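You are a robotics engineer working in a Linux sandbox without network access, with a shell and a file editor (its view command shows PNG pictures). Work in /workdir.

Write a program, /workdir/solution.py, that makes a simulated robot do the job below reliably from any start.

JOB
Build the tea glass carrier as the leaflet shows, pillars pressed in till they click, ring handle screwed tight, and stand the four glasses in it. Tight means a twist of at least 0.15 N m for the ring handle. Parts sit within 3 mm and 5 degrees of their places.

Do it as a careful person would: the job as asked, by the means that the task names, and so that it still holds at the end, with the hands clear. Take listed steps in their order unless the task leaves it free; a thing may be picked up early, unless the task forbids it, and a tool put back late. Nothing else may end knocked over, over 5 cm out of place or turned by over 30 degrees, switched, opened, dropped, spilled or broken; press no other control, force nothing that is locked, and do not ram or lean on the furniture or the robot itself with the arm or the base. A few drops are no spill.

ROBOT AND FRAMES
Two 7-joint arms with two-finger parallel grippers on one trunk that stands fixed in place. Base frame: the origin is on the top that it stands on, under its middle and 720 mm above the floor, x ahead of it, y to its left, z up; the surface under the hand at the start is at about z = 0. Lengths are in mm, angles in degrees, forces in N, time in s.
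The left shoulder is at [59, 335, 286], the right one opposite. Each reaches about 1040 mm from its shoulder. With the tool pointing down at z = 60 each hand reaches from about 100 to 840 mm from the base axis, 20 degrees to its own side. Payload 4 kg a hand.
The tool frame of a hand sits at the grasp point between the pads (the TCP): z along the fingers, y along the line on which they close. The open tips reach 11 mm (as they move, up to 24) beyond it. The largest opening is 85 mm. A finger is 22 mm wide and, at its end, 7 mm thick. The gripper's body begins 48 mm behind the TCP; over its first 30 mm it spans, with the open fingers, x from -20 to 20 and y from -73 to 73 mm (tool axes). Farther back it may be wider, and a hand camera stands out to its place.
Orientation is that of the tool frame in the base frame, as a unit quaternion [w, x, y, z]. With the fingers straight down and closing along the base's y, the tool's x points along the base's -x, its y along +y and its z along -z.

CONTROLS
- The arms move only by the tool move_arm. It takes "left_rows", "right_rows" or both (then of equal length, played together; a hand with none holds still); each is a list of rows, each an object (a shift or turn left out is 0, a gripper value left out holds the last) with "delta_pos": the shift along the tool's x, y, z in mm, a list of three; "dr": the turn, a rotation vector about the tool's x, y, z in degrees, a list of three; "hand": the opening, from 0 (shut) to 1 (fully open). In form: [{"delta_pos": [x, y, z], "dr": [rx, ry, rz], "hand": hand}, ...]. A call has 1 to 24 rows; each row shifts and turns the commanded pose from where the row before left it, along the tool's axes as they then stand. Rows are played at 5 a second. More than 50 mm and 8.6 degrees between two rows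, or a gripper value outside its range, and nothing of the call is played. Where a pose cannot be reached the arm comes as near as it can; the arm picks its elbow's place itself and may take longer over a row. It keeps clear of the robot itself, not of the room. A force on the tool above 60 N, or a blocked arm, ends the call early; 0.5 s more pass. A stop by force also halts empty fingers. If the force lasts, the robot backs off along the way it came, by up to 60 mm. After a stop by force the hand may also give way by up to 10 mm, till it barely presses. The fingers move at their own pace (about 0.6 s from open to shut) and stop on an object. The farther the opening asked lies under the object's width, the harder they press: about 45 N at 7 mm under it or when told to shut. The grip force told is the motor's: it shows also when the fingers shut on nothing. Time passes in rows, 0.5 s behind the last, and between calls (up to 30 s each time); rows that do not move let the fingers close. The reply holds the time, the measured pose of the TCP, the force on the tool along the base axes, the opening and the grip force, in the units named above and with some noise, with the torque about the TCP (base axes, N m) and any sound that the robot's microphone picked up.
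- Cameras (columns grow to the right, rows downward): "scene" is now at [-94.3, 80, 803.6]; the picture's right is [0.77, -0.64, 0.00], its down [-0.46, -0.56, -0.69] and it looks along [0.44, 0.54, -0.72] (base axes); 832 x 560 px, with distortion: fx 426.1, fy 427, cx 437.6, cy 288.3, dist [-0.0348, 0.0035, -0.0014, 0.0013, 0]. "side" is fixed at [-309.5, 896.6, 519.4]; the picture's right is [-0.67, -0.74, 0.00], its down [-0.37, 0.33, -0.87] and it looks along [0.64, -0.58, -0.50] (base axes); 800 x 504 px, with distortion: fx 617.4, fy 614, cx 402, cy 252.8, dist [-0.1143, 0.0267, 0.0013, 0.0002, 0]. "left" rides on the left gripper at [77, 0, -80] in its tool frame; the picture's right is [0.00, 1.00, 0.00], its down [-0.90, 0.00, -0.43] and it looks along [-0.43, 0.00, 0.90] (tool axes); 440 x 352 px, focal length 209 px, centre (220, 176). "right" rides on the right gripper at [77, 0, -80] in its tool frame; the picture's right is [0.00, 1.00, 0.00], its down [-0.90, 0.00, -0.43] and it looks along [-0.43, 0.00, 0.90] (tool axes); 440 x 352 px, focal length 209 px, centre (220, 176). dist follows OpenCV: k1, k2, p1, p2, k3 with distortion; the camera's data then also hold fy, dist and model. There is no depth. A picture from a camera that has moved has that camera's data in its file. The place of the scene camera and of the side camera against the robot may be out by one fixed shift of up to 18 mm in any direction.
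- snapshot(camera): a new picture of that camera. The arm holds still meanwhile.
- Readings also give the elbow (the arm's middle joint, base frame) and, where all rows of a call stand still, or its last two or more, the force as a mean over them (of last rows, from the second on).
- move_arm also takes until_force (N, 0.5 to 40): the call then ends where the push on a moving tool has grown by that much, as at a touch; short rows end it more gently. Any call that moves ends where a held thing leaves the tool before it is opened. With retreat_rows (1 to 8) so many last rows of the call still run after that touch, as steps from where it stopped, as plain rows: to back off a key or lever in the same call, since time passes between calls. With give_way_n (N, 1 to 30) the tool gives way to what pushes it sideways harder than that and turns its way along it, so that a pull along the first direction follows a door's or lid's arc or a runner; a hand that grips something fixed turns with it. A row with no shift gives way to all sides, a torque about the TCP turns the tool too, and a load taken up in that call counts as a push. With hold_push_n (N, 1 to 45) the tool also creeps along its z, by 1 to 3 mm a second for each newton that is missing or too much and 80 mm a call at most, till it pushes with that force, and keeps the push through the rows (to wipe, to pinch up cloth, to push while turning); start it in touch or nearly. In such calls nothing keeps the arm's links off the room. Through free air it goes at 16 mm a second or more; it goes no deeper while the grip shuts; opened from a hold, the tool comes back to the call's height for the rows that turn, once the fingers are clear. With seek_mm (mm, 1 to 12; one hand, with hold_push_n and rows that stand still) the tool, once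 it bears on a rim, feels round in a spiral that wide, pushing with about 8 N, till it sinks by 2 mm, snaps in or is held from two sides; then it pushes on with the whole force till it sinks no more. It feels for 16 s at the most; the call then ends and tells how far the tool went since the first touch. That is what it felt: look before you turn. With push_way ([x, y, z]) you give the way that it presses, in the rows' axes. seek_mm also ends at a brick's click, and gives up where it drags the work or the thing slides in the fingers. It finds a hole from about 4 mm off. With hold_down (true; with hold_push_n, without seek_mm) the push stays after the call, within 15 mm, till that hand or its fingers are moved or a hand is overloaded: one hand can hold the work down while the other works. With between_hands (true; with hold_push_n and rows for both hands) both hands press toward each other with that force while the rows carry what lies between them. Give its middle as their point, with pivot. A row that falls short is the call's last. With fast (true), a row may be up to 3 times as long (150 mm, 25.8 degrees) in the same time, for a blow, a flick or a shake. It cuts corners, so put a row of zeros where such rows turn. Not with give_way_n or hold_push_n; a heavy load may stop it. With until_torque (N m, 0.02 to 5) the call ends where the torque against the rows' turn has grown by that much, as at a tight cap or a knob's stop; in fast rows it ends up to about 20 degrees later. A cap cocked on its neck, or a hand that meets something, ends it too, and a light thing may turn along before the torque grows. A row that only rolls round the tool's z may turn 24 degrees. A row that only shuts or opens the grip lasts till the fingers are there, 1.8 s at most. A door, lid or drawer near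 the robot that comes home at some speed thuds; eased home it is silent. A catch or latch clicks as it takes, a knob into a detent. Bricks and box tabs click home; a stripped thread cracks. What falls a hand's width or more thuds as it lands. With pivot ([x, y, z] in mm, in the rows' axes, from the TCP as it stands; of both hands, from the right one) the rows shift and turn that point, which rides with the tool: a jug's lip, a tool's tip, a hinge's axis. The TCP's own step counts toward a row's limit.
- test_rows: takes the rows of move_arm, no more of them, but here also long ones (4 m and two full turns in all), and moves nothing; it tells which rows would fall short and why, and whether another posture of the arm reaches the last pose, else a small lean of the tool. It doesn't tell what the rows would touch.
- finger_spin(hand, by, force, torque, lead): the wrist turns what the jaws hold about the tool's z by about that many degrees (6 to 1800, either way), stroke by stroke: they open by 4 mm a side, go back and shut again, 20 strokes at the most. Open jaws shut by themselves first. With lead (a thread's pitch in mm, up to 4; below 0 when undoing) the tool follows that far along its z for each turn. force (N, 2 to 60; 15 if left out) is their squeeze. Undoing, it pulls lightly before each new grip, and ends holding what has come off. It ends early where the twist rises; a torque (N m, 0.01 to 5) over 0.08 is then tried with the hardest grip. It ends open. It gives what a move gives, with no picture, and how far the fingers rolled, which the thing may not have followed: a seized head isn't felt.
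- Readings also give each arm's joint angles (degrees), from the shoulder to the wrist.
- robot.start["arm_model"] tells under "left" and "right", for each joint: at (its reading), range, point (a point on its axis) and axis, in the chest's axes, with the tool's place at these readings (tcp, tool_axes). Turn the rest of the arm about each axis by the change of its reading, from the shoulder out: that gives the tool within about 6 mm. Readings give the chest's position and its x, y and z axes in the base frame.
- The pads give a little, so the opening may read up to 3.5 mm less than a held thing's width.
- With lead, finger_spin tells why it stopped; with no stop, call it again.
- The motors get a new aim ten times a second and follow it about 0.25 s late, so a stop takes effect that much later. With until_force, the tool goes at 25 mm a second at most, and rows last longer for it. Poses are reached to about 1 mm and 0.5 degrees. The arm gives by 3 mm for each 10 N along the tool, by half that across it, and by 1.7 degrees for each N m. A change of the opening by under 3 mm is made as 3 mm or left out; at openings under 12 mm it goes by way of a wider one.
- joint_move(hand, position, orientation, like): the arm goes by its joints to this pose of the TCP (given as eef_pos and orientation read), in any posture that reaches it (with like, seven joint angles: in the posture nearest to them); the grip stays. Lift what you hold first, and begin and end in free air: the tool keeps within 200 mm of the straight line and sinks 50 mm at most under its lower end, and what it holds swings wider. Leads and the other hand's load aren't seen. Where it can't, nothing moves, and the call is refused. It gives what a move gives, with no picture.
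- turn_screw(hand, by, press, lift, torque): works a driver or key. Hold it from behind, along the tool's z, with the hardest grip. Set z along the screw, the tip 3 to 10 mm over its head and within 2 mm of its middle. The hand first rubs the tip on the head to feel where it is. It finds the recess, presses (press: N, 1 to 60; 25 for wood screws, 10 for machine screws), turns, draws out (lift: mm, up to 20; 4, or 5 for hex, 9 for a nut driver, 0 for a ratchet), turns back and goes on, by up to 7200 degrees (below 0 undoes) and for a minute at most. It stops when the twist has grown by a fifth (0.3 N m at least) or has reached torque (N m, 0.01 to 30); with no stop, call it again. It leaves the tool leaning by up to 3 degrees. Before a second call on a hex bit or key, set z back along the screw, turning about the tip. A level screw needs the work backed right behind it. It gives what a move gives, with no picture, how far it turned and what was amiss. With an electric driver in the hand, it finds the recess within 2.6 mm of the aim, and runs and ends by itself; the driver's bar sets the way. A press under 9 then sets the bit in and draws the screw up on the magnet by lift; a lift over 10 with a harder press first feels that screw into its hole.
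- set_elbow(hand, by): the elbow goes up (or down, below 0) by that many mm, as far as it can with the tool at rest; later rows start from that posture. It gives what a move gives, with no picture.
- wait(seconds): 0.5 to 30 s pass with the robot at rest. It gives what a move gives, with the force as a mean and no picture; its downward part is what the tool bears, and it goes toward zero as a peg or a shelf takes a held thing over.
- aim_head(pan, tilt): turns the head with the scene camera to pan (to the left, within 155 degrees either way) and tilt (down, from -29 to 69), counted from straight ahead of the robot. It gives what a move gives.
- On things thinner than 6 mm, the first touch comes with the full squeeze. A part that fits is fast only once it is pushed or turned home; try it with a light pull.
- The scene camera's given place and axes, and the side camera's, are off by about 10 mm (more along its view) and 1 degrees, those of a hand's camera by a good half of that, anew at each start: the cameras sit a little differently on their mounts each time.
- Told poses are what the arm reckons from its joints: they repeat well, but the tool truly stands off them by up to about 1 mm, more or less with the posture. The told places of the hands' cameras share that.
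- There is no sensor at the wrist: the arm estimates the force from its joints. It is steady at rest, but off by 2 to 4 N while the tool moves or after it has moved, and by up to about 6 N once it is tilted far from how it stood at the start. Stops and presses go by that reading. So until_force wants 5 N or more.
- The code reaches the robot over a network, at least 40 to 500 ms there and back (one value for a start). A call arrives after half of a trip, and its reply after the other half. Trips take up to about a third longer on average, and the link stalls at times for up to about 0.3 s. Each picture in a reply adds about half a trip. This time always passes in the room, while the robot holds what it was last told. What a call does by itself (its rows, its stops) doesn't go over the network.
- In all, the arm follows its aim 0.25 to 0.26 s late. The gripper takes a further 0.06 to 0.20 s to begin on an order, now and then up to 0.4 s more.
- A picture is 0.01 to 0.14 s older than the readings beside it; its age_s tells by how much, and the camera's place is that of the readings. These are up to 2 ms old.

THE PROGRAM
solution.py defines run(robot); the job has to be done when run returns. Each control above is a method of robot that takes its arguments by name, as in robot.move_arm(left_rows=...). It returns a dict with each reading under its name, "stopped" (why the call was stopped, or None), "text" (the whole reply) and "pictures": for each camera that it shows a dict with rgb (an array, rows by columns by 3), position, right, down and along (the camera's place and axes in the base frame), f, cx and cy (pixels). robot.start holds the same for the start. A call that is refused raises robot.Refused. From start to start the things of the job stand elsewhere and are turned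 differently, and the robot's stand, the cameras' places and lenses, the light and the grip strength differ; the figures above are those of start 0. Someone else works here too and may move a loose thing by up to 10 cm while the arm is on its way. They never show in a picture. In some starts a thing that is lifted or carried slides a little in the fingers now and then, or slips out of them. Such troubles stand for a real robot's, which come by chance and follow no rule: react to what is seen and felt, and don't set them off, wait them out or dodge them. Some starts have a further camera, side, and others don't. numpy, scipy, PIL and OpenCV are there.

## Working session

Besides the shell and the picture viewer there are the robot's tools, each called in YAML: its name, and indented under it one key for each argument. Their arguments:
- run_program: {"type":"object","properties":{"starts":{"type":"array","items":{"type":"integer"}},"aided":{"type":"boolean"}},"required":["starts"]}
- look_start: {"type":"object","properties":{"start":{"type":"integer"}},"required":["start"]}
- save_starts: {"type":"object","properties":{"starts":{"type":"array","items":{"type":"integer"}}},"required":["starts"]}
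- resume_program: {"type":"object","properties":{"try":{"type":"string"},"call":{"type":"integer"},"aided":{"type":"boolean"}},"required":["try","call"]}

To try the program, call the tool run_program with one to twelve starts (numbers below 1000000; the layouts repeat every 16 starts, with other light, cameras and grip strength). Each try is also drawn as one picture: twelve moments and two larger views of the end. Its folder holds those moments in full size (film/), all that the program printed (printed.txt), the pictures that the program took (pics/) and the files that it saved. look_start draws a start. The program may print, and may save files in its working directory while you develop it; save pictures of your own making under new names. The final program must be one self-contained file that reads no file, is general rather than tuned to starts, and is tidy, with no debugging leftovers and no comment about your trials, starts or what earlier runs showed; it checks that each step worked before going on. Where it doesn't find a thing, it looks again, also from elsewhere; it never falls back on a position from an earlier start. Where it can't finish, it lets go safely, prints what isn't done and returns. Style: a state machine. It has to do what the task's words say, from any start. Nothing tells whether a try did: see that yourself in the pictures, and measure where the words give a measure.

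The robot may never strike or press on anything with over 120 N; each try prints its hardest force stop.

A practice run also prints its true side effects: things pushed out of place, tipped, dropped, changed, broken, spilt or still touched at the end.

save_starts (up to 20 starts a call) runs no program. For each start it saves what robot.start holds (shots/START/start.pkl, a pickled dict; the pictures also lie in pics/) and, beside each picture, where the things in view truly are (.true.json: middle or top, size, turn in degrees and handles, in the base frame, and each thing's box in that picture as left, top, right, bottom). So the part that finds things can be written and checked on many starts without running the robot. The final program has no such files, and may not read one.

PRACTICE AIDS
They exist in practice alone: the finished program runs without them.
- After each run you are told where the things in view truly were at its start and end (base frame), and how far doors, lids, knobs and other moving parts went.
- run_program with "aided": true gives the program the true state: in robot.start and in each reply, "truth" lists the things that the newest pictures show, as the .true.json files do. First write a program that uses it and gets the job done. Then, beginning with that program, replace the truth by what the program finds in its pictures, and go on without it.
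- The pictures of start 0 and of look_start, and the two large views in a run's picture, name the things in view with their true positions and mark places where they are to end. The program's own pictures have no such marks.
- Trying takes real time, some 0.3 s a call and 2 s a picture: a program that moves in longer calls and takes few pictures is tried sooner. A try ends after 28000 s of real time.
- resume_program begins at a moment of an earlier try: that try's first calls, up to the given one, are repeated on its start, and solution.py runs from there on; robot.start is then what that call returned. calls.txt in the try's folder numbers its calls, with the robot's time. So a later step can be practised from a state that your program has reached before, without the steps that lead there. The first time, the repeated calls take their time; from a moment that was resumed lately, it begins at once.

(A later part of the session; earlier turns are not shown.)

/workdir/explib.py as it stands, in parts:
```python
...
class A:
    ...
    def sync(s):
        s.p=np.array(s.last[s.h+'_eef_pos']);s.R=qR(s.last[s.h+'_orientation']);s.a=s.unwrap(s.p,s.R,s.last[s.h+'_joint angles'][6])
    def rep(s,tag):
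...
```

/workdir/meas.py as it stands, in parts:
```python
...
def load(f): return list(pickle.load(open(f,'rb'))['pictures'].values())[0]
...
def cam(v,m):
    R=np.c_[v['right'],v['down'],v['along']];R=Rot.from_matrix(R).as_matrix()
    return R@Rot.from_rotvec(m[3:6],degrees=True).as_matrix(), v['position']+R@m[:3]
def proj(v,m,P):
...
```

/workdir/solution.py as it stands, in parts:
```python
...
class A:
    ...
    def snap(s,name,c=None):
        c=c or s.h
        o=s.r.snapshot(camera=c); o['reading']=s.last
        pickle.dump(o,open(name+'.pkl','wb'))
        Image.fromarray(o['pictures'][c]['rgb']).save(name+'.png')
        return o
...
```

run_program:
  starts: [12]
  aided: true

```text
start 12: the program ran to its end; ended at 5 s after 2 calls; force stops 0; side effects: none; picture: runs/006_start12/film.png
truly, at the start (base frame, mm): teal hole plate middle [249.0, 225.0, 22.0], turned -90.0 degrees; red sleeve middle [494.0, 94.0, 34.0], turned -4.0 degrees; tea glass middle [211.0, 393.0, 52.0], turned 101.0 degrees; tea glass middle [312.0, 362.0, 52.0], turned -84.0 degrees; tea glass middle [396.0, 403.0, 52.0], turned 17.0 degrees; tea glass middle [497.0, 344.0, 52.0], turned -170.0 degrees; brass pillar middle [217.0, 107.0, 41.0], turned -90.0 degrees; brass pillar middle [217.0, 52.0, 41.0], turned -90.0 degrees; brass pillar middle [272.0, 107.0, 41.0], turned -90.0 degrees; brass pillar middle [272.0, 52.0, 41.0], turned -90.0 degrees; ring handle middle [397.0, 91.0, 18.0], turned 149.0 degrees; mug middle [383.0, 575.0, 124.0], turned -128.0 degrees; mug middle [314.0, 582.0, 124.0], turned -114.0 degrees; tea cup middle [473.0, 581.0, 116.0], turned -97.0 degrees; tea cup middle [547.0, 573.0, 116.0], turned -92.0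 degrees; serving tray middle [450.0, 650.0, 100.0], turned -90.0 degrees
truly, at the end (base frame, mm): teal hole plate middle [249.0, 225.0, 22.0], turned -90.0 degrees; red sleeve middle [494.0, 94.0, 34.0], turned -4.0 degrees; tea glass middle [211.0, 393.0, 52.0], turned 101.0 degrees; tea glass middle [312.0, 362.0, 52.0], turned -84.0 degrees; tea glass middle [396.0, 403.0, 52.0], turned 17.0 degrees; tea glass middle [497.0, 344.0, 52.0], turned -170.0 degrees; brass pillar middle [217.0, 107.0, 41.0], turned -90.0 degrees; brass pillar middle [217.0, 52.0, 41.0], turned -90.0 degrees; brass pillar middle [272.0, 107.0, 41.0], turned -90.0 degrees; brass pillar middle [272.0, 52.0, 41.0], turned -90.0 degrees; ring handle middle [397.0, 91.0, 18.0], turned 149.0 degrees; mug middle [383.0, 575.0, 124.0], turned -128.0 degrees; mug middle [314.0, 582.0, 124.0], turned -114.0 degrees; tea cup middle [473.0, 581.0, 116.0], turned -97.0 degrees; tea cup middle [547.0, 573.0, 116.0], turned -92.0 degrees; serving tray middle [450.0, 650.0, 100.0], turned -90.0 degrees
go 4.7 [438.1, 19.4, 301.4] F [0.1, -0.9, 0.0] M [0.23, 0.15, -0.21] w 85.2 0.0 j7 175.5  ['right hand out of reach, approached as far as the arm can: row 1 (row 1: joint 6, 7 at its end (1 is at the shoulder); short by 6.0 mm and 8.0 degrees)']
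```

```bash
cd /workdir; sed -i "s/s.a=s.unwrap(s.p,s.R,s.last\[s.h+'_joint angles'\]\[6\])/s.a=s.unwrap(s.p,s.R,s.last[s.h+'_joint angles'][6]*(1 if s.h=='left' else -1))/" explib.py solution.py; grep -c "1 if s.h" solution.py
```

```text
1
```

run_program:
  starts: [12]
  aided: true

```text
start 12: the program ran to its end; ended at 160 s after 70 calls; force stops 0; side effects: none; picture: runs/007_start12/film.png
truly, at the start (base frame, mm): teal hole plate middle [249.0, 225.0, 22.0], turned -90.0 degrees; red sleeve middle [494.0, 94.0, 34.0], turned -4.0 degrees; tea glass middle [211.0, 393.0, 52.0], turned 101.0 degrees; tea glass middle [312.0, 362.0, 52.0], turned -84.0 degrees; tea glass middle [396.0, 403.0, 52.0], turned 17.0 degrees; tea glass middle [497.0, 344.0, 52.0], turned -170.0 degrees; brass pillar middle [217.0, 107.0, 41.0], turned -90.0 degrees; brass pillar middle [217.0, 52.0, 41.0], turned -90.0 degrees; brass pillar middle [272.0, 107.0, 41.0], turned -90.0 degrees; brass pillar middle [272.0, 52.0, 41.0], turned -90.0 degrees; ring handle middle [397.0, 91.0, 18.0], turned 149.0 degrees; mug middle [383.0, 575.0, 124.0], turned -128.0 degrees; mug middle [314.0, 582.0, 124.0], turned -114.0 degrees; tea cup middle [473.0, 581.0, 116.0], turned -97.0 degrees; tea cup middle [547.0, 573.0, 116.0], turned -92.0 degrees; serving tray middle [450.0, 650.0, 100.0], turned -90.0 degrees
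truly, at the end (base frame, mm): teal hole plate middle [250.0, 224.0, 22.0], turned -90.0 degrees; red sleeve middle [498.0, 95.0, 34.0], turned -4.0 degrees; tea glass middle [213.0, 392.0, 52.0], turned 101.0 degrees; tea glass middle [314.0, 362.0, 52.0], turned -84.0 degrees; tea glass middle [398.0, 403.0, 52.0], turned 17.0 degrees; tea glass middle [499.0, 345.0, 52.0], turned -170.0 degrees; brass pillar middle [335.0, 212.0, 27.0], turned -99.0 degrees; brass pillar middle [433.0, 291.0, 49.0], turned 1.0 degrees; brass pillar middle [499.0, 229.0, 49.0], turned -88.0 degrees; brass pillar middle [438.0, 163.0, 50.0], turned 172.0 degrees; ring handle middle [400.0, 92.0, 18.0], turned 150.0 degrees; carrier base middle [435.0, 227.0, 73.0], turned -88.0 degrees; pale parts board middle [345.0, 225.0, 11.0], turned -90.0 degrees; glass carrier leaflet middle [665.0, 225.0, 133.0], turned -90.0 degrees; milk jug middle [480.0, -200.0, 50.0], turned 60.0 degrees; sugar bowl lid middle [550.0, -75.0, 76.0], turned -90.0 degrees
58.4, 217.2, 86.5] F [-0.2, -1.3, 1.2] M [0.16, 0.08, 0.02] w 13.6 41.8 j7 -24.5 stopped in row 5 (left hand): it sank and bears again, or is held from two sides; the commanded pose is now the measured one ['the left tool went since the first touch: [-4.6, -2.7, -10.5]', 'stopped in row 5 (left hand): it sank and bears again, or is held from two sides; the commanded pose is now the measured one']
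grip 112.9 [358.4, 217.3, 86.5] F [0.0, -1.3, 0.5] M [0.16, 0.09, 0.03] w 29.6 0.0 j7 -24.5  
    TRUTH brass pillar [336.0, 212.0, 27.0] -99.0 58 [4.0, 50.0]
    TRUTH brass pillar [221.0, 51.0, 41.0] -90.0 0 [12.0, 69.0]
    TRUTH brass pillar [500.0, 228.0, 49.0] -88.0 0 [20.0, 77.0]
    TRUTH brass pillar [438.0, 163.0, 50.0] 171.0 0 [21.0, 78.0]
    TRUTH carrier base [436.0, 226.0, 73.0] -89.0 0 [9.0, 136.0]
grip 122.3 [216.8, 51.8, 67.1] F [0.4, -1.4, 2.8] M [0.16, 0.09, 0.09] w 13.9 41.6 j7 -74.7  
touch 132.9 [429.1, 291.8, 84.1] F [0.5, 0.2, -0.5] M [-0.08, 0.34, 0.17] w 13.9 41.7 j7 -88.0 stopped in row 5 (left hand): the force on the tool changed by as much as was asked; the commanded pose now lies on the row's line, as far along as the tool got ["stopped in row 5 (left hand): the force on the tool changed by as much as was asked; the commanded pose now lies on the row's line, as far along as the tool got"]
seek 151.4 [433.1, 286.2, 74.5] F [-0.9, -1.1, 1.2] M [0.19, 0.0, 0.12] w 13.9 41.7 j7 -88.0 stopped in row 5 (left hand): it sank and bears again, or is held from two sides; the commanded pose is now the measured one ['the left tool went since the first touch: [3.8, -5.6, -9.5]', 'heard: snap', 'stopped in row 5 (left hand): it sank and bears again, or is held from two sides; the commanded pose is now the measured one']
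grip 152.7 [433.5, 286.1, 74.5] F [-0.4, -1.6, 0.7] M [0.17, -0.05, 0.08] w 30.4 0.0 j7 -88.0  
    TRUTH brass pillar [335.0, 212.0, 27.0] -99.0 58 [4.0, 50.0]
    TRUTH brass pillar [433.0, 291.0, 49.0] 1.0 0 [20.0, 77.0]
    TRUTH brass pillar [499.0, 229.0, 49.0] -88.0 0 [20.0, 77.0]
    TRUTH brass pillar [438.0, 163.0, 50.0] 172.0 0 [21.0, 78.0]
    TRUTH carrier base [435.0, 227.0, 73.0] -88.0 0 [9.0, 136.0]
    TRUTH brass pillar [335.0, 212.0, 27.0] -99.0 58 [4.0, 50.0]
    TRUTH brass pillar [433.0, 291.0, 49.0] 1.0 0 [20.0, 77.0]
    TRUTH brass pillar [499.0, 229.0, 49.0] -88.0 0 [20.0, 77.0]
    TRUTH brass pillar [438.0, 163.0, 50.0] 172.0 0 [21.0, 78.0]
    TRUTH carrier base [435.0, 227.0, 73.0] -88.0 0 [9.0, 136.0]
```

```bash
cd /workdir; R=$(ls -d runs/* | tail -1); echo $R; cut -c1-300 $R/printed.txt | grep -v TRUTH | head -40
```

```text
runs/007_start12
grip 14.8 [271.1, 107.0, 67.1] F [-0.9, -0.7, 0.5] M [-0.03, 0.01, 0.37] w 13.9 41.2 j7 -57.2  
touch 24.8 [492.8, 224.8, 76.7] F [-1.0, -1.3, 1.1] M [0.09, 0.02, 0.19] w 13.9 41.6 j7 -16.7 stopped in row 8 (left hand): the force on the tool changed by as much as was asked; the commanded pose now lies on the row's line, as far along as the tool got ["stopped in row 8 (left hand): the force on 
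push10 27.7 [492.9, 224.7, 76.5] F [-3.5, -0.4, 11.0] M [0.11, 0.14, 0.19] w 13.9 42.0 j7 -16.7  
push20 30.6 [492.6, 224.6, 75.2] F [-6.3, 0.3, 19.6] M [0.18, 0.13, 0.18] w 13.9 41.3 j7 -16.8  ['heard: snap']
push30 33.5 [493.5, 224.5, 74.0] F [-8.6, 1.0, 28.9] M [0.15, 0.1, 0.2] w 13.9 41.8 j7 -16.8  
grip 35.6 [493.0, 224.8, 73.9] F [-0.2, -1.2, 0.9] M [0.08, 0.03, 0.19] w 30.4 0.0 j7 -16.8  
grip 45.3 [272.1, 53.0, 53.5] F [-1.0, -1.3, 0.6] M [0.06, -0.01, 0.23] w 13.9 42.1 j7 -61.1  
touch 56.1 [429.8, 161.7, 68.2] F [0.5, -1.5, 0.3] M [0.07, 0.24, 0.08] w 13.6 41.7 j7 46.6 stopped in row 6 (left hand): the force on the tool changed by as much as was asked; the commanded pose now lies on the row's line, as far along as the tool got ["stopped in row 6 (left hand): the force on th
seek 73.8 [438.1, 162.6, 62.7] F [-1.4, 6.0, 6.3] M [0.17, 0.13, 0.13] w 13.6 41.4 j7 46.5  ['the left tool went since the first touch: [7.9, 0.8, 0.0]']
grip 76.2 [438.2, 163.0, 62.7] F [-1.0, -1.3, -0.1] M [0.12, 0.07, 0.17] w 30.4 0.0 j7 46.6  
grip 86.9 [215.5, 104.1, 64.9] F [0.3, 1.3, 0.2] M [0.19, 0.2, 0.01] w 13.9 42.0 j7 -70.7  
touch 95.7 [363.6, 219.2, 97.2] F [0.6, -0.6, 1.4] M [-0.01, 0.27, 0.05] w 13.6 41.5 j7 -23.4 stopped in row 3 (left hand): the force on the tool changed by as much as was asked; the commanded pose now lies on the row's line, as far along as the tool got ["stopped in row 3 (left hand): the force on 
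seek 111.7 [358.4, 217.2, 86.5] F [-0.2, -1.3, 1.2] M [0.16, 0.08, 0.02] w 13.6 41.8 j7 -24.5 stopped in row 5 (left hand): it sank and bears again, or is held from two sides; the commanded pose is now the measured one ['the left tool went since the first touch: [-4.6, -2.7, -10.5]', 'stopped in row
grip 112.9 [358.4, 217.3, 86.5] F [0.0, -1.3, 0.5] M [0.16, 0.09, 0.03] w 29.6 0.0 j7 -24.5  
grip 122.3 [216.8, 51.8, 67.1] F [0.4, -1.4, 2.8] M [0.16, 0.09, 0.09] w 13.9 41.6 j7 -74.7  
touch 132.9 [429.1, 291.8, 84.1] F [0.5, 0.2, -0.5] M [-0.08, 0.34, 0.17] w 13.9 41.7 j7 -88.0 stopped in row 5 (left hand): the force on the tool changed by as much as was asked; the commanded pose now lies on the row's line, as far along as the tool got ["stopped in row 5 (left hand): the force on
seek 151.4 [433.1, 286.2, 74.5] F [-0.9, -1.1, 1.2] M [0.19, 0.0, 0.12] w 13.9 41.7 j7 -88.0 stopped in row 5 (left hand): it sank and bears again, or is held from two sides; the commanded pose is now the measured one ['the left tool went since the first touch: [3.8, -5.6, -9.5]', 'heard: snap', 'st
grip 152.7 [433.5, 286.1, 74.5] F [-0.4, -1.6, 0.7] M [0.17, -0.05, 0.08] w 30.4 0.0 j7 -88.0  
```

```bash
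cd /workdir
cat > src/10_core.py <<'E'
"""Builds the tea glass carrier and stands the four glasses in it.

The left arm does the work with its hand camera; the right arm keeps out of the way.
Lengths are in mm and angles in degrees, in the robot's base frame unless said otherwise.
"""
import itertools
from collections import namedtuple
from functools import cached_property

import cv2
import numpy as np
from scipy.optimize import least_squares
from scipy.spatial.transform import Rotation

# ---------------------------------------------------------------------------------------------
# The kit
# ---------------------------------------------------------------------------------------------

BOARD_SIZE, BOARD_HEIGHT = (340.0, 430.0), 9.0
SQUARE = 75.0                       # half the side of the base and of the plate
BASE_HEIGHT = 20.0
SEAT_OFFSET, CORK_RADIUS = 40.0, 22.1
SOCKET_OFFSET, SOCKET_RADIUS = 64.0, 4.0
ROD_RADIUS, ROD_HEIGHT = 4.0, 107.0
PLATE_THICKNESS, PLATE_RAILS = 6.0, 10.0
BIG_HOLE_RADIUS, PIN_HOLE_RADIUS, ROD_HOLE_RADIUS = 25.6, 3.75, 4.35
CORNERS = np.array([[1, 1, 0], [-1, 1, 0], [-1, -1, 0], [1, -1, 0]], float)
SIDES = np.array([[1, 0, 0], [0, 1, 0], [-1, 0, 0], [0, -1, 0]], float)

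UP = np.array([0.0, 0.0, 1.0])
FINGERS_DOWN = np.diag([-1.0, 1.0, -1.0])
MAX_OPENING = 85.0


class Setback(Exception):
    """A step did not work; the state machine looks at the scene again and retries."""


# ---------------------------------------------------------------------------------------------
# Geometry
# ---------------------------------------------------------------------------------------------

def norm(v):
    return float(np.linalg.norm(v))


def unit(v):
    v = np.asarray(v, float)
    return v / np.maximum(np.linalg.norm(v, axis=-1, keepdims=True), 1e-9)


def rotation(vector):
    """The matrix of a rotation vector."""
    return cv2.Rodrigues(np.radians(np.asarray(vector, float)))[0]


def rotation_vector(matrix):
    return Rotation.from_matrix(matrix).as_rotvec(degrees=True)


def spin(yaw):
    return rotation([0, 0, yaw])


def heading(v):
    return float(np.degrees(np.arctan2(v[1], v[0])))


def angle_between(a, b):
    return float(np.degrees(np.arccos(np.clip(unit(a) @ unit(b), -1, 1))))


def swing(a, b):
    """The rotation vector of the shortest turn that takes direction a to direction b."""
    return unit(np.cross(a, b)) * angle_between(a, b)


def circle(count):
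    t = np.linspace(0, 2 * np.pi, count, endpoint=False)
    return np.c_[np.cos(t), np.sin(t), np.zeros(count)]


class Pose:
    """A place and an orientation; pose * other chains them, pose(points) maps points."""

    def __init__(self, p=(0, 0, 0), R=np.eye(3)):
        self.p, self.R = np.array(p, float), np.array(R, float)

    def __mul__(self, other):
        return Pose(self(other.p), self.R @ other.R)

    def __call__(self, points):
        return np.asarray(points, float) @ self.R.T + self.p

    def inverse(self):
        return Pose(-self.R.T @ self.p, self.R.T)

    def shifted(self, offset):
        return Pose(self.p + offset, self.R)

    def raised(self, height):
        return self.shifted(height * UP)

    def at_height(self, z):
        return self.raised(z - self.p[2])

    def nudged(self, change):
        """Shifted by change[:3] and turned about its own origin by change[3:]."""
        return Pose(self.p + change[:3], rotation(change[3:6]) @ self.R)

    @property
    def axis(self):
        return self.R[:, 2]

    @property
    def yaw(self):
        return heading(self.R[:, 0])

    @property
    def tilt(self):
        return angle_between(self.axis, UP)


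def tool_orientation(yaw, lean=(0, 0)):
    """Fingers down, turned by yaw about the vertical, then leant by a level rotation vector."""
    return rotation([lean[0], lean[1], 0]) @ spin(yaw) @ FINGERS_DOWN


def tool_angles(R):
    """The lean (two numbers) and the yaw of a tool orientation."""
    lean = swing(-UP, R[:, 2])
    return np.array([lean[0], lean[1], heading((rotation(lean).T @ R @ FINGERS_DOWN)[:, 0])])


def fingertip(opening):
    """How far the fingertips reach beyond the TCP at this opening."""
    return min(24.5, np.sqrt(57.15 ** 2 - (opening / 2 - 4.9) ** 2) - 32.0)


def hand_boxes(opening):
    """The hand as boxes (low corner, high corner) in the tool frame, the fingers first."""
    tip, half = fingertip(opening), opening / 2
    finger = [((-11, half, tip - 8), (11, half + 8, tip)),
              ((-11, half, tip - 38), (11, half + 14, tip - 8)),
              ((-15, half, tip - 62), (15, half + 31, tip - 38))]
    mirrored = [((a[0], -b[1], a[2]), (b[0], -a[1], b[2])) for a, b in finger]
    outer = max(63.0, half + 31)
    body = [((-20, -outer, -95), (20, outer, -48)),
            ((-38, -38, -310), (38, 38, -85)),
            ((-54, -19, -122), (-30, 19, -78)),
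            ((30, -14, -120), (96, 14, -76)),
            ((30, -48, -168), (74, 48, -128))]
    return np.array(finger + mirrored + body, float)


def box_corners(boxes):
    pick = np.array(list(itertools.product((0, 1), repeat=3)))
    return boxes[:, pick, np.arange(3)]


E
cat > src/20_arm.py <<'E'
# ---------------------------------------------------------------------------------------------
# Motion
# ---------------------------------------------------------------------------------------------

class Arm:
    """Moves one arm through poses in the base frame and keeps its newest readings."""

    UPPER_ARM, FOREARM, HAND = 420.8, 314.3, 309.6
    ROWS_PER_CALL = 24

    def __init__(self, robot, side):
        self.robot, self.side = robot, side
        model = robot.start["arm_model"][side]
        self.shoulder = np.add(model["point"][1], robot.start["chest position"])
        self.roll_sign = np.sign(np.dot(model["axis"][6], np.array(model["tool_axes"])[2]))
        self.reply = robot.start
        self.aim = self.pose

    def read(self, name):
        return np.array(self.reply[f"{self.side}_{name}"], float)

    @property
    def pose(self):
        w, x, y, z = self.read("orientation")
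        return Pose(self.read("eef_pos"), Rotation.from_quat([x, y, z, w]).as_matrix())

    @property
    def opening(self):
        return float(self.read("gripper_width"))

    def wrist(self, pose):
        return pose.p - self.HAND * pose.axis - self.shoulder

    def roll(self, pose, near=0.0):
        """The last joint's angle at this pose with the elbow up, within half a turn of near."""
        angle = heading(self.wrist(pose)) - 180 - tool_angles(pose.R)[2]
        return (angle - near + 180) % 360 - 180 + near

    def strain(self, pose):
        """Near 0 for a pose in easy reach, 1 or more for one that the arm is unlikely to reach."""
        wrist = self.wrist(pose)
        distance, level = norm(wrist), norm(wrist[:2])
        if not 245 < distance < 725 or level < 120:
            return 9.0
        rise = np.arctan2(wrist[2], level) + np.arccos(
            (self.UPPER_ARM ** 2 + distance ** 2 - self.FOREARM ** 2) / (2 * self.UPPER_ARM * distance))
        elbow = self.UPPER_ARM * np.r_[np.cos(rise) * wrist[:2] / level, np.sin(rise)]
        bend = angle_between(wrist - elbow, pose.axis)
        return max(0.0, (290 - distance) / 38, (distance - 670) / 50, (bend - 95) / 18, (20 - bend) / 25,
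                   (abs(self.roll(pose)) - 135) / 40)

    def _coordinates(self, pose, roll):
        """Place, lean and unwrapped yaw: straight lines in these keep the wrist inside its range."""
        angles = tool_angles(pose.R)
        angles[2] = heading(self.wrist(pose)) - 180 - self.roll(pose, roll)
        return np.r_[pose.p, angles]

    def path(self, poses, step, turn, start=None):
        """Poses along the way from start (or the present aim), at most step and turn apart."""
        if start is None:
            here = self._coordinates(self.aim, self.roll_sign * self.read("joint angles")[6])
        else:
            here = self._coordinates(start, 0.0)
        way = []
        for pose in poses:
            roll = heading(self.wrist(pose)) - 180 - here[5]
            there = self._coordinates(pose, roll if abs(roll) < 170 or norm(pose.p - here[:3]) < 150 and
                                      abs(self.roll(pose, roll) - roll) < 15 else 0.0)
            if abs(there[5] - here[5]) > 15:
                there = self._coordinates(pose, 0.0)
            change = there - here
            count = int(np.ceil(max(norm(change[:3]) / step, norm(change[3:]) / turn, 1e-6)))
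            for share in np.arange(1, count + 1) / count:
                c = here + share * change
                way.append(Pose(c[:3], tool_orientation(c[5], c[3:5])))
            here = there
        return way

    @staticmethod
    def _rows(start, way):
        steps = [a.inverse() * b for a, b in zip([start] + way, way)]
        return [{"delta_pos": s.p.tolist(), "dr": rotation_vector(s.R).tolist()} for s in steps]

    def play(self, rows, **options):
        self.reply = self.robot.move_arm(**{f"{self.side}_rows": rows}, **options)
        return self.reply

    def can_reach(self, *poses):
        """Whether the arm can go through these poses from where it is."""
        step, turn = 120.0, 40.0
        while len(way := self.path(poses, step, turn)) > self.ROWS_PER_CALL:
            step, turn = 1.3 * step, 1.3 * turn
        try:
            reply = self.robot.test_rows(**{f"{self.side}_rows": self._rows(self.aim, way)})
        except self.robot.Refused:
            return False
        return "fall short" not in reply["text"]

    def move(self, *poses, step=40.0, turn=8.0, opening=None, **options):
        """Goes through the poses. Returns whether a touch that was asked for ended the move."""
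        way = self.path(poses, step, turn)
        for first in range(0, len(way), self.ROWS_PER_CALL):
            part = way[first:first + self.ROWS_PER_CALL]
            rows = self._rows(self.aim, part)
            if opening is not None:
                rows[0]["hand"] = opening / MAX_OPENING
            reply = self.play(rows, **options)
            error = part[-1].inverse() * self.pose
            on_course = norm(error.p) < 1.3 and norm(rotation_vector(error.R)) < 0.5
            self.aim = part[-1] if on_course and not reply["stopped"] else self.pose
            if reply["stopped"] and "as was asked" in reply["stopped"]:
                return True
            if reply["stopped"]:
                raise Setback(f"the move was stopped ({reply['stopped']})")
            if "out of reach" in reply["text"]:
                self.aim = self.pose
                if norm(error.p) > 8 or norm(rotation_vector(error.R)) > 3:
                    raise Setback("a pose is out of reach")
        return False

    def settle(self, pose, within=0.45):
        """Trims away what is left between the measured pose and this one."""
        for _ in range(3):
            error = self.pose.inverse() * pose
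            if norm(error.p) < within and norm(rotation_vector(error.R)) < 0.3:
                break
            self.aim = self.pose
            self.move(pose)
        self.aim = pose

    def grip(self, opening):
        """Drives the fingers toward this opening and returns the one that they reach."""
        self.play([{"hand": float(np.clip(opening / MAX_OPENING, 0, 1))}])
        return self.opening

    def raise_elbow(self):
        try:
            self.reply = self.robot.set_elbow(hand=self.side, by=200)
        except self.robot.Refused:
            return
        self.aim = self.pose


E
cat > src/30_camera.py <<'E'
# ---------------------------------------------------------------------------------------------
# Pictures
# ---------------------------------------------------------------------------------------------

class Camera:
    """The hand camera, with the correction for how it sits on its mount."""

    def __init__(self, arm):
        self.arm = arm
        self.correction = Pose()
        self.slack = 16             # pixels by which the fingers may be off their computed outline

    def look(self):
        picture = self.arm.robot.snapshot(camera=self.arm.side)["pictures"][self.arm.side]
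        return View(self, picture, self.arm.pose, self.arm.opening)


class View:
    """One picture, with its projection and the colour measures that tell the parts apart."""

    def __init__(self, camera, picture, tool, opening):
        self.camera, self.tool, self.opening = camera, tool, opening
        axes = Rotation.from_matrix(np.c_[picture["right"], picture["down"], picture["along"]]).as_matrix()
        self.told = Pose(picture["position"], axes)
        self.focal = float(picture["f"])
        self.centre = np.array([picture["cx"], picture["cy"]]) - 0.5
        self.rgb = cv2.GaussianBlur(np.asarray(picture["rgb"], np.float32), (0, 0), 0.6)
        self.size = np.array(self.rgb.shape[1::-1])
        self._free = {}

    @property
    def pose(self):
        return self.told * self.camera.correction

    def project(self, points):
        pose = self.pose
        local = (points - pose.p) @ pose.R
        return local[..., :2] / np.maximum(local[..., 2:], 1.0) * self.focal + self.centre

    def on_level(self, pixel, z):
        """Where the ray through a pixel meets the level z."""
        ray = self.pose.R @ np.r_[(np.asarray(pixel) - self.centre) / self.focal, 1]
        return self.pose.p + ray * (z - self.pose.p[2]) / ray[2]

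    @property
    def free(self):
        """1 where the hand does not hide the scene."""
        slack = self.camera.slack
        if slack not in self._free:
            mask = np.zeros(self.rgb.shape[:2], np.uint8)
            for box in self.project(self.tool(hand_outline(self.opening))):
                cv2.fillConvexPoly(mask, cv2.convexHull(np.clip(box, -4000, 4000).round().astype(np.int32)), 1)
            mask = cv2.dilate(mask, cv2.getStructuringElement(cv2.MORPH_ELLIPSE, (2 * slack + 1,) * 2))
            self._free[slack] = np.pad(1.0 - mask[2:-2, 2:-2], 2).astype(np.float32)
        return self._free[slack]

    def sample(self, image, points):
        return sample(image, self.project(points))

    def sees(self, points):
        return self.sample(self.free, points) > 0.99

    @cached_property
    def light(self):
        return self.rgb[..., 1].copy()

    @cached_property
    def dark(self):
        return -self.light

    @cached_property
    def warm(self):
        """High on wood and brass, low on the teal plate."""
        return self.rgb[..., 0] - self.rgb[..., 2]

    @cached_property
    def teal(self):
        red, green, blue = np.moveaxis(self.rgb, 2, 0)
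        return np.clip(((green + blue) / 2 - red) / (green + 12) / 0.2 - 0.8, 0, 1)


def hand_outline(opening):
    """Convex pieces that cover what the hand camera sees of the hand."""
    tip, half = fingertip(opening), opening / 2
    finger = [[(x, y, z) for x in (-11, 11) for y, z in
               ((half, tip), (half + 7, tip), (half + 14, tip - 9), (half + 14, tip - 38), (half, tip - 38))],
              [(x, y, z) for x in (-17, 17) for y, z in
               ((half + 1, tip - 38), (half + 31, tip - 46), (72, -85), (10, -85), (min(half + 1, 12), -66))]]
    palm = [(x, y, z) for x in (-20, 20) for y, z in ((-26, -47), (26, -47), (40, -85), (0, -85), (-40, -85))]
    return np.array(finger + (np.array(finger) * [1, -1, 1]).tolist() + [palm], float)


def sample(image, pixels):
    """The image's values at these (column, row) places; 0 outside the picture."""
    flat = np.asarray(pixels, np.float32).reshape(-1, 2)
    padded = np.zeros((-len(flat) % 256 + len(flat), 2), np.float32)
    padded[:len(flat)] = flat
    values = cv2.remap(image, padded.reshape(-1, 256, 2), None, cv2.INTER_LINEAR)
    return values.reshape((-1,) + image.shape[2:])[:len(flat)].reshape(pixels.shape[:-1] + image.shape[2:])


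def level_grid(centre, half, cell, z):
    """A square of points on the level z; rows run along x and columns along y."""
    steps = np.arange(-half, half + cell / 2, cell)
    x, y = np.meshgrid(centre[0] + steps, centre[1] + steps, indexing="ij")
    return np.dstack([x, y, np.full_like(x, z)])


Edge = namedtuple("Edge", "points along outward measure")
Edge.__doc__ = "Points of a part's edge; the view's measure of that name falls across it, going outward."


def ring_edge(pose, centre, radius, measure, count=28):
    radial = circle(count) @ pose.R.T
    return Edge(pose(centre) + radius * radial, np.cross(pose.axis, radial), radial, measure)


def edge_normals(view, edge):
    """An edge's pixels and its outward unit normals in the picture."""
    pixels = view.project(edge.points)
    along = unit(view.project(edge.points + 0.2 * edge.along) - pixels)
    normals = along[:, ::-1] * [1, -1]
    outward = view.project(edge.points + 0.2 * edge.outward) - pixels
    return pixels, normals * np.where((normals * outward).sum(1) < 0, -1, 1)[:, None]


def trace_edge(view, edge, reach):
    """Looks for the edge up to reach pixels to either side of where it is expected."""
    pixels, normals = edge_normals(view, edge)
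    offsets = np.arange(-reach - 1, reach + 1.01, 0.5)
    profile = sample(getattr(view, edge.measure), pixels[:, None] + offsets[:, None] * normals[:, None])
    fall = profile[:, :-3] - profile[:, 3:]
    best = np.clip(fall.argmax(1), 1, fall.shape[1] - 2)
    before, peak, after = (fall[np.arange(len(best)), best + k] for k in (-1, 0, 1))
    shift = offsets[best] + 0.75 + 0.25 * (after - before) / np.maximum(2 * peak - before - after, 1e-6)
    seen = sample(view.free, pixels) > 0.99
    found = seen & (peak >= np.maximum(before, after)) & (peak > 0.02 * np.ptp(getattr(view, edge.measure)))
    return pixels + shift[:, None] * normals, normals, seen, found


Fit = namedtuple("Fit", "x support seen")


def fit_edges(views, model, spread, reaches):
    """Fits the parameters x of model(x, view) -> edges, starting from 0 with about this spread.

    Also returns the share of the visible edge points that were found in place, and their number.
    """
    spread = np.asarray(spread, float)
    x = np.zeros(len(spread))
    for reach in reaches:
        traces = [[np.concatenate(part) for part in zip(*(trace_edge(v, e, reach) for e in model(x, v)))]
                  for v in views]

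        def misses(x):
            return np.concatenate([
                ((v.project(np.vstack([e.points for e in model(x, v)])) - pixels) * normals).sum(1)[found]
                for v, (pixels, normals, _, found) in zip(views, traces)])

        x = least_squares(lambda x: np.r_[misses(x), 0.5 * x / spread], x, loss="cauchy", x_scale=spread,
                          f_scale=max(0.35, reach / 6), max_nfev=8).x
    seen = sum(int(trace[2].sum()) for trace in traces)
    return Fit(x, (abs(misses(x)) < 0.9).sum() / max(seen, 1), seen)


E
cat > src/40_square.py <<'E'
# ---------------------------------------------------------------------------------------------
# The base and the plate (their poses are those of the middle of their tops)
# ---------------------------------------------------------------------------------------------

def base_edges(pose, view):
    return ([ring_edge(pose, SEAT_OFFSET * c, CORK_RADIUS, "light") for c in CORNERS] +
            [ring_edge(pose, SOCKET_OFFSET * s, SOCKET_RADIUS, "dark", 10) for s in SIDES])


def plate_edges(pose, view):
    edges = []
    eye = view.pose.p
    for corner in CORNERS:
        edge = ring_edge(pose, SEAT_OFFSET * corner, BIG_HOLE_RADIUS, "warm")
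        wall_shows = ((edge.points - eye) * edge.outward).sum(1) > 0
        edges.append(edge._replace(points=edge.points - np.outer(wall_shows, PLATE_THICKNESS * pose.axis)))
    for side in SIDES:
        outward, along = pose.R @ side, pose.R @ np.cross(UP, side)
        points = pose.p + SQUARE * outward + np.outer(np.linspace(-66, 66, 12), along)
        points -= PLATE_THICKNESS * pose.axis * ((eye - points[0]) @ outward > 0)
        edges.append(Edge(points, np.tile(along, (12, 1)), np.tile(-outward, (12, 1)), "warm"))
    return edges


def spot_square(view, z, teal):
    """The best match of the base (or the teal plate) with its top on the level z: (score, pose)."""
    cell = 3.0
    grid = level_grid(view.on_level(view.centre, z), 450, cell, z)
    free, tealness = view.sample(view.free, grid), view.sample(view.teal, grid)
    image = tealness if teal else view.sample(view.light, grid) / (view.light.mean() + 1)
    patch = level_grid((0, 0), 84, cell, 0)
    best = (0.0, None)
    for yaw in range(-45, 45, 5):
        local = abs(patch @ spin(yaw))[..., :2]
        disc = np.linalg.norm(local - SEAT_OFFSET, axis=2) < (BIG_HOLE_RADIUS if teal else CORK_RADIUS)
        body = (local.max(2) < SQUARE) & ~disc
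        bright, dim = (body, ~body) if teal else (disc, body)

        def mean(values, mask):
            return cv2.filter2D(values * free, -1, mask.astype(np.float32) / mask.sum(),
                                borderType=cv2.BORDER_CONSTANT)

        shown = np.minimum(mean(1, bright), mean(1, dim))
        high, low = (mean(image, m) / np.maximum(mean(1, m), 0.1) for m in (bright, dim))
        scatter = sum(np.maximum(mean(image ** 2, m) / np.maximum(mean(1, m), 0.1) - level ** 2, 0)
                      for m, level in ((bright, high), (dim, low)))
        score = (high - low) / np.sqrt(scatter + (high - low) ** 2 + 0.02) * np.sqrt(np.maximum(shown, 0))
        if not teal:
            score *= mean(tealness, body) < 0.1
        at = np.unravel_index(score.argmax(), score.shape)
        if score[at] > best[0]:
            best = (float(score[at]), Pose(grid[at], spin(yaw)))
    return best


def fit_square(views, edges, pose, spread=(5, 5, 1, 0.01, 0.01, 3), reaches=(6, 3, 2)):
    fit = fit_edges(views, lambda x, view: edges(pose.nudged(x), view), spread, reaches)
    return pose.nudged(fit.x), fit


def calibrate(camera, views, base):
    """Finds the camera's mount from several views of the base, and returns the base's pose."""
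    start = camera.correction

    def model(x, view):
        camera.correction = start.nudged(x[:6])
        return base_edges(base.nudged(np.r_[x[6:9], 0, 0, x[9]]), view)

    fit = fit_edges(views, model, (5, 5, 5, 0.6, 0.6, 0.6, 8, 8, 0.5, 3), (12, 8, 4, 2, 2))
    camera.correction = start.nudged(fit.x[:6])
    return base.nudged(np.r_[fit.x[6:9], 0, 0, fit.x[9]]), fit


E
cat > devlib.py <<'E'
# ---- dev hooks
import pickle as _pk
np.set_printoptions(precision=2,suppress=True,linewidth=200)
_N=[0]; TRUTH={}
def _look(self):
    o=self.arm.robot.snapshot(camera=self.arm.side)
    pic=o["pictures"][self.arm.side]
    v=View(self,pic,self.arm.pose,self.arm.opening)
    v.truth=o.get('truth'); v.n=_N[0]
    _pk.dump(dict(pic=pic,tool=(v.tool.p,v.tool.R),opening=v.opening,truth=o.get('truth'),corr=(self.correction.p,self.correction.R),t=self.arm.reply['t'],joints=self.arm.read('joint angles')),open('view%03d.pkl'%_N[0],'wb'))
    _N[0]+=1
    return v
Camera.look=_look
E
cat > build.py <<'E'
import sys,glob
s=''.join(open(f).read() for f in sorted(glob.glob('src/*.py')))
open('lib.py','w').write(s)
for f in sys.argv[1:]: s+='\n'+open(f).read()
open('solution.py','w').write(s.rstrip('\n')+'\n')
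E
cat > t_survey.py <<'E'
def gaze(arm,target,eye_dir,height,yaw,lean=(0,0)):
    R=tool_orientation(yaw,lean)
    d=R@unit([-0.2,0,1.0])
    eye=np.array(target)-d*(height-target[2])/-d[2]
    return Pose(eye-R@[77,0,-80],R)
def run(robot):
    L=Arm(robot,'left');Rr=Arm(robot,'right');cam=Camera(L)
    Rr.move(Rr.pose.at_height(max(330,Rr.pose.p[2])),Pose([330,-330,360],tool_orientation(-60)))
    L.reply=Rr.reply
    L.move(L.pose.at_height(380),Pose([420,290,400],tool_orientation(180)))
    v=cam.look()
    s,base=spot_square(v,29,False);s2,plate=spot_square(v,25,True)
    print(s,base.p,base.yaw,s2,plate.p,plate.yaw)
    az=heading(base.p-L.shoulder)
    views=[v]
    for roll,lean in [(-120,0),(-40,0),(40,0),(120,0),(0,25),(0,-20)]:
        R=tool_orientation(az-180-roll,spin(az)[:2,:2]@[0,-lean])
        p=Pose(base.p-R[:,2]*165,R)
        L.move(p);L.play([{}]); views.append(cam.look());print(roll,L.read('joint angles'))
    base,fit=calibrate(cam,views,base);cam.slack=3
    print('cal',cam.correction.p,rotation_vector(cam.correction.R),base.p,base.yaw,fit.support,fit.seen)
    b=base.p
    for (dx,dy,z,roll,lean) in [(-185,-145,210,0,0),(-185,-145,210,90,0),(20,-165,230,0,0),(20,-165,230,90,10),(20,-165,230,-90,10),(-180,0,220,0,-15),
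            (-20,150,330,0,0),(-120,150,330,0,-5),(-230,150,330,0,-20),(-290,190,280,0,-35),(90,150,280,0,25),(90,150,280,70,15),(-290,150,280,-70,-35)]:
        t=b+[dx,dy,0];az=heading(t-L.shoulder+[60,0,0])
        for extra in range(0,45,5):
            p=gaze(L,t,None,z,az-180-roll,spin(az)[:2,:2]@[0,-lean+extra])
            if L.strain(p)<0.6 and p.p[2]>135: break
        h=max(p.p[2],L.aim.p[2],200)
        way=[L.aim.at_height(h),p.at_height(h),p]
        ok=L.can_reach(*way)
        print(dx,dy,extra,round(L.strain(p),2),ok)
        if ok: L.move(*way);L.play([{}]);cam.look();print('    ',L.read('joint angles'),L.roll(p))
E
python3 build.py devlib.py t_survey.py; python3 -c "
import pickle;d=pickle.load(open('shots/0/start.pkl','rb'));import numpy as np
for h in ('left','right'):
    m=d['arm_model'][h];print(np.dot(m['axis'][6],np.array(m['tool_axes'])[2]))"
```

```text
1.00000026
-1.00000025
```

run_program:
  starts: [16,26]
  aided: true

```text
start 16: the program ran to its end; ended at 90 s after 73 calls; force stops 0; side effects: none; picture: runs/008_start16/film.png
truly, at the start (base frame, mm): teal hole plate middle [249.0, 425.0, 22.0], turned -90.0 degrees; red sleeve middle [504.0, 252.0, 34.0], turned 98.0 degrees; tea glass middle [107.0, 595.0, 23.0], turned 92.0 degrees; tea glass middle [309.0, 605.0, 52.0], turned 90.0 degrees; tea glass middle [384.0, 580.0, 52.0], turned -90.0 degrees; tea glass middle [551.0, 562.0, 44.0], turned -165.0 degrees; brass pillar middle [217.0, 307.0, 41.0], turned -90.0 degrees; brass pillar middle [217.0, 252.0, 41.0], turned -90.0 degrees; brass pillar middle [272.0, 307.0, 41.0], turned -90.0 degrees; brass pillar middle [272.0, 252.0, 41.0], turned -90.0 degrees; ring handle middle [397.0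, 287.0, 18.0], turned -47.0 degrees; mug middle [383.0, 775.0, 124.0], turned -128.0 degrees; tea cup middle [473.0, 781.0, 116.0], turned -97.0 degrees; carrier base middle [429.0, 425.0, 73.0], turned -90.0 degrees; tea cup middle [547.0, 773.0, 116.0], turned -92.0 degrees; mug middle [314.0, 782.0, 124.0], turned -114.0 degrees
truly, at the end (base frame, mm): teal hole plate middle [249.0, 425.0, 22.0], turned -90.0 degrees; red sleeve middle [504.0, 252.0, 34.0], turned 98.0 degrees; tea glass middle [107.0, 595.0, 23.0], turned 92.0 degrees; tea glass middle [309.0, 605.0, 52.0], turned 90.0 degrees; tea glass middle [384.0, 580.0, 52.0], turned -90.0 degrees; tea glass middle [551.0, 562.0, 44.0], turned -165.0 degrees; brass pillar middle [217.0, 307.0, 41.0], turned -90.0 degrees; brass pillar middle [217.0, 252.0, 41.0], turned -90.0 degrees; brass pillar middle [272.0, 307.0, 41.0], turned -90.0 degrees; brass pillar middle [272.0, 252.0, 41.0], turned -90.0 degrees; ring handle middle [397.0, 287.0, 18.0], turned -47.0 degrees; mug middle [314.0, 782.0, 124.0], turned -114.0 degrees; mug middle [383.0, 775.0, 124.0], turned -128.0 degrees; paper napkin middle [326.0, 899.0, 92.0], its own corners [[257.0, 966.0, 117.0], [254.0, 831.0, 114.0], [404.0, 831.0, 88.0], [404.0, 967.0, 88.0]], 100% lying open; tea cup middle [473.0, 781.0, 116.0], turned -97.0 degrees; serving tray middle [450.0, 850.0, 100.0], turned -90.0 degrees
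0.9444977641105652 [434.66 422.41  29.  ] 0.0 0.8828288316726685 [258.76 419.42  25.  ] 0.0
-120 [   1.9   18.1   20.5  108.1   -7.6   55.1 -111. ]
-40 [-10.5  17.8   4.4 107.5  -1.6  54.7 -37.6]
40 [-23.2  18.3 -11.7 107.4   4.4  54.4  36.3]
120 [-37.7  20.9 -31.1 106.8  12.8  55.6 107.9]
0 [-28.9  -0.7 -13.8 142.6  -3.6  13.1   5.6]
0 [-18.8  39.7  -9.4  76.7   5.3  84.1  -4. ]
cal [ 0.41  1.92 -7.44] [-0.58 -0.01 -0.06] [429.44 424.12  29.52] 0.05624471483023026 0.9887218045112782 1064
-185 -145 10 0.24 True
     [ -7.3   7.  -24.3 137.9   3.5  45.9  -6.6] -3.3803675721828768
-185 -145 25 0.0 True
     [-14.8  29.  -31.  116.1  14.2  64.6  77.6] 93.62689083544933
20 -165 0 0.0 True
     [ -0.6  19.8 -13.3 115.9   6.1  44.9  -6.9] -1.5940833941982646
20 -165 0 0.0 True
     [-18.   17.9 -27.  122.2  14.1  32.4  80.9] 94.65628329305315
20 -165 0 0.0 True
     [  15.4   15.8   -1.7  122.4    3.7   32.1 -100. ] -98.17866744115355
-180 0 0 0.0 True
     [-42.4  12.6 -20.9 126.8   6.4  56.5  -2. ] 3.9764534603017694
-20 150 0 0.0 True
     [-48.5  18.1 -17.9  96.7   6.4  66.1  -1.4] 4.251416626717685
-120 150 0 0.0 True
     [-55.1  13.6 -13.9 101.3   3.9  70.4   2.6] 5.570599640404453
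-230 150 0 0.0 True
     [-60.7  24.2  -6.7  84.2   4.3  91.8   3.2] 5.682901546792749
-290 190 40 9.0 False
90 150 0 0.2 True
     [-46.1  13.6 -18.1 127.    8.1  15.4  -2.6] 4.930332828237283
90 150 0 0.0 True
     [-60.   23.7 -36.6 106.6  20.3  40.5  58.9] 77.34963964916449
-290 150 0 0.37 True
     [-58.7  40.8  10.1  72.2  -1.6 102.3 -61.1] -65.93239764230574

start 26: the program ran to its end; ended at 90 s after 74 calls; force stops 0; side effects: none; picture: runs/008_start26/film.png
truly, at the start (base frame, mm): teal hole plate middle [249.0, 225.0, 22.0], turned -90.0 degrees; red sleeve middle [500.0, 86.0, 34.0], turned -162.0 degrees; tea glass middle [125.0, 426.0, 23.0], turned 79.0 degrees; tea glass middle [299.0, 380.0, 52.0], turned -90.0 degrees; tea glass middle [403.0, 367.0, 52.0], turned -70.0 degrees; tea glass middle [480.0, 350.0, 52.0], turned 83.0 degrees; brass pillar middle [217.0, 107.0, 41.0], turned -90.0 degrees; brass pillar middle [217.0, 52.0, 41.0], turned -90.0 degrees; brass pillar middle [272.0, 107.0, 41.0], turned -90.0 degrees; brass pillar middle [272.0, 52.0, 41.0], turned -90.0 degrees; ring handle middle [401.0, 61.0, 18.0], turned 77.0 degrees; mug middle [383.0, 575.0, 124.0], turned -128.0 degrees; mug middle [314.0, 582.0, 124.0], turned -114.0 degrees; tea cup middle [473.0, 581.0, 116.0], turned -97.0 degrees; tea cup middle [547.0, 573.0, 116.0], turned -92.0 degrees; serving tray middle [450.0, 650.0, 100.0], turned -90.0 degrees
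truly, at the end (base frame, mm): teal hole plate middle [249.0, 225.0, 22.0], turned -90.0 degrees; red sleeve middle [500.0, 86.0, 34.0], turned -162.0 degrees; tea glass middle [125.0, 426.0, 23.0], turned 79.0 degrees; tea glass middle [299.0, 380.0, 52.0], turned -90.0 degrees; tea glass middle [403.0, 367.0, 52.0], turned -70.0 degrees; tea glass middle [480.0, 350.0, 52.0], turned 83.0 degrees; brass pillar middle [217.0, 107.0, 41.0], turned -90.0 degrees; brass pillar middle [217.0, 52.0, 41.0], turned -90.0 degrees; brass pillar middle [272.0, 107.0, 41.0], turned -90.0 degrees; brass pillar middle [272.0, 52.0, 41.0], turned -90.0 degrees; ring handle middle [401.0, 61.0, 18.0], turned 77.0 degrees; mug middle [314.0, 582.0, 124.0], turned -114.0 degrees; mug middle [383.0, 575.0, 124.0], turned -128.0 degrees; pale parts board middle [342.0, 225.0, 11.0], turned -90.0 degrees; tea cup middle [473.0, 581.0, 116.0], turned -97.0 degrees; carrier base middle [429.0, 225.0, 73.0], turned -90.0 degrees
0.9525238871574402 [423.2  227.44  29.  ] 0.0 0.9114837050437927 [247.27 227.46  25.  ] 0.0
-120 [  31.3   17.2   20.3  109.5   -7.7   54.3 -111.2]
-40 [ 18.7  17.    3.9 109.1  -1.3  53.9 -37.4]
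40 [  5.9  17.4 -12.4 108.9   4.6  54.1  35.8]
120 [ -7.1  19.7 -30.  108.3  12.2  55.1 107.8]
0 [ -1.7  -2.3 -15.4 143.9  -7.9  13.3   9.6]
0 [  9.6  38.8 -11.6  78.6   6.5  83.2  -5.2]
cal [-0.16 -2.02 -5.95] [0.14 0.09 0.83] [428.34 224.32  29.96] -0.09230165702019494 0.9849624060150376 1064
-185 -145 5 0.0 True
     [ 32.3  17.8 -26.7 125.4  10.2  44.1 -19.3] -8.05738635578939
-185 -145 25 0.0 True
     [ 21.9  44.2 -41.4  92.8  21.9  78.8  66.4] 89.2736006084433
20 -165 0 0.0 True
     [ 24.3  28.6 -15.4 101.4   9.6  51.2 -12.5] -4.109696966329693
20 -165 0 0.0 True
     [  4.3  28.6 -36.3 108.4  27.2  40.8  66. ] 90.70433850693843
20 -165 0 0.0 True
     [ 43.3  24.1   4.  108.7  -0.4  37.5 -98.1] -99.63195305168058
-180 0 0 0.0 True
     [ 21.1  12.3  -7.8 126.7   0.7  56.   -5.6] -4.733078132877722
-20 150 0 0.0 True
     [  0.6   7.1   9.4 110.4  -1.4  62.3   3.7] 0.9880888446294023
-120 150 0 0.0 True
     [ -0.1   0.    9.7 116.6   0.5  68.3   2.6] 1.5407873414511641
-230 150 0 0.0 True
     [ -2.8   6.2  12.4 108.5   0.5  85.3   4.5] 2.0156691775014224
-290 190 0 0.0 True
     [-18.8  24.5  22.3  97.1  -2.1  94.6  12.7] 3.9108130319496865
90 150 0 0.3 True
     [ -3.3   5.8   4.3 136.8  -8.8  12.9  11.1] 1.1200297558095258
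90 150 0 0.0 True
     [-12.7  12.3  -2.8 117.9  -1.3  35.1  76.5] 75.10888826971706
-290 150 0 0.0 True
     [  0.3  22.   23.8 107.8  -3.8  86.7 -59.8] -69.37799111922271
```

```bash
cd /workdir; cat >> devlib.py <<'E'
import builtins as _b
def print(*a,**k):
    with open('log.txt','a') as f: _b.print(*a,file=f,**k)
E
python3 build.py devlib.py t_survey.py
cat > off.py <<'E'
import pickle,glob,numpy as np,cv2
from lib import *
np.set_printoptions(precision=2,suppress=True,linewidth=200)
def load(run,corr='last',slack=3):
    ds=[pickle.load(open(f,'rb')) for f in sorted(glob.glob(f'runs/{run}/view*.pkl'))]
    cam=Camera(None);cam.slack=slack
    if corr=='last': cam.correction=Pose(*ds[-1]['corr'])
    V=[]
    for i,d in enumerate(ds):
        v=View(cam,d['pic'],Pose(*d['tool']),d['opening']);v.truth=d['truth'];v.raw=d['pic']['rgb'];v.n=i;v.t=d['t'];V.append(v)
    return cam,V
def truths(V,name):
    return list({tuple(t['centre']):t for v in V for t in (v.truth or []) if t['name']==name}.values())
def sheet(ims,cols,out='v/a.png',sc=1):
    ims=[cv2.resize(i if i.ndim==3 else np.dstack([i]*3),None,fx=sc,fy=sc,interpolation=cv2.INTER_CUBIC if sc>=1 else cv2.INTER_AREA) for i in ims]
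    H=max(i.shape[0] for i in ims);W=max(i.shape[1] for i in ims);rows=(len(ims)+cols-1)//cols
    M=np.zeros((rows*H,cols*W,3),np.uint8)
    for k,i in enumerate(ims): M[k//cols*H:k//cols*H+i.shape[0],k%cols*W:k%cols*W+i.shape[1]]=np.clip(i,0,255)
    cv2.imwrite(out,M[...,::-1])
def label(v,im=None):
    im=(v.raw if im is None else im).copy();cv2.putText(im,str(v.n),(4,16),0,.55,(255,255,0),1);return im
def draw(im,px,col=(255,0,255),sc=1):
    for u in np.reshape(px,(-1,2)):
        q=np.round((u+.5)*sc-.5).astype(int)
        if 0<=q[0]<im.shape[1] and 0<=q[1]<im.shape[0]: im[q[1],q[0]]=col
E
python3 -c "
from off import *
cam,V=load('008_start26')
ims=[]
for v in V:
    im=label(v);e=cv2.Canny((v.free*255).astype(np.uint8),50,100)>0;im[e]=(0,255,0);ims.append(im)
sheet(ims,4)"
```

```text
(no output)
```

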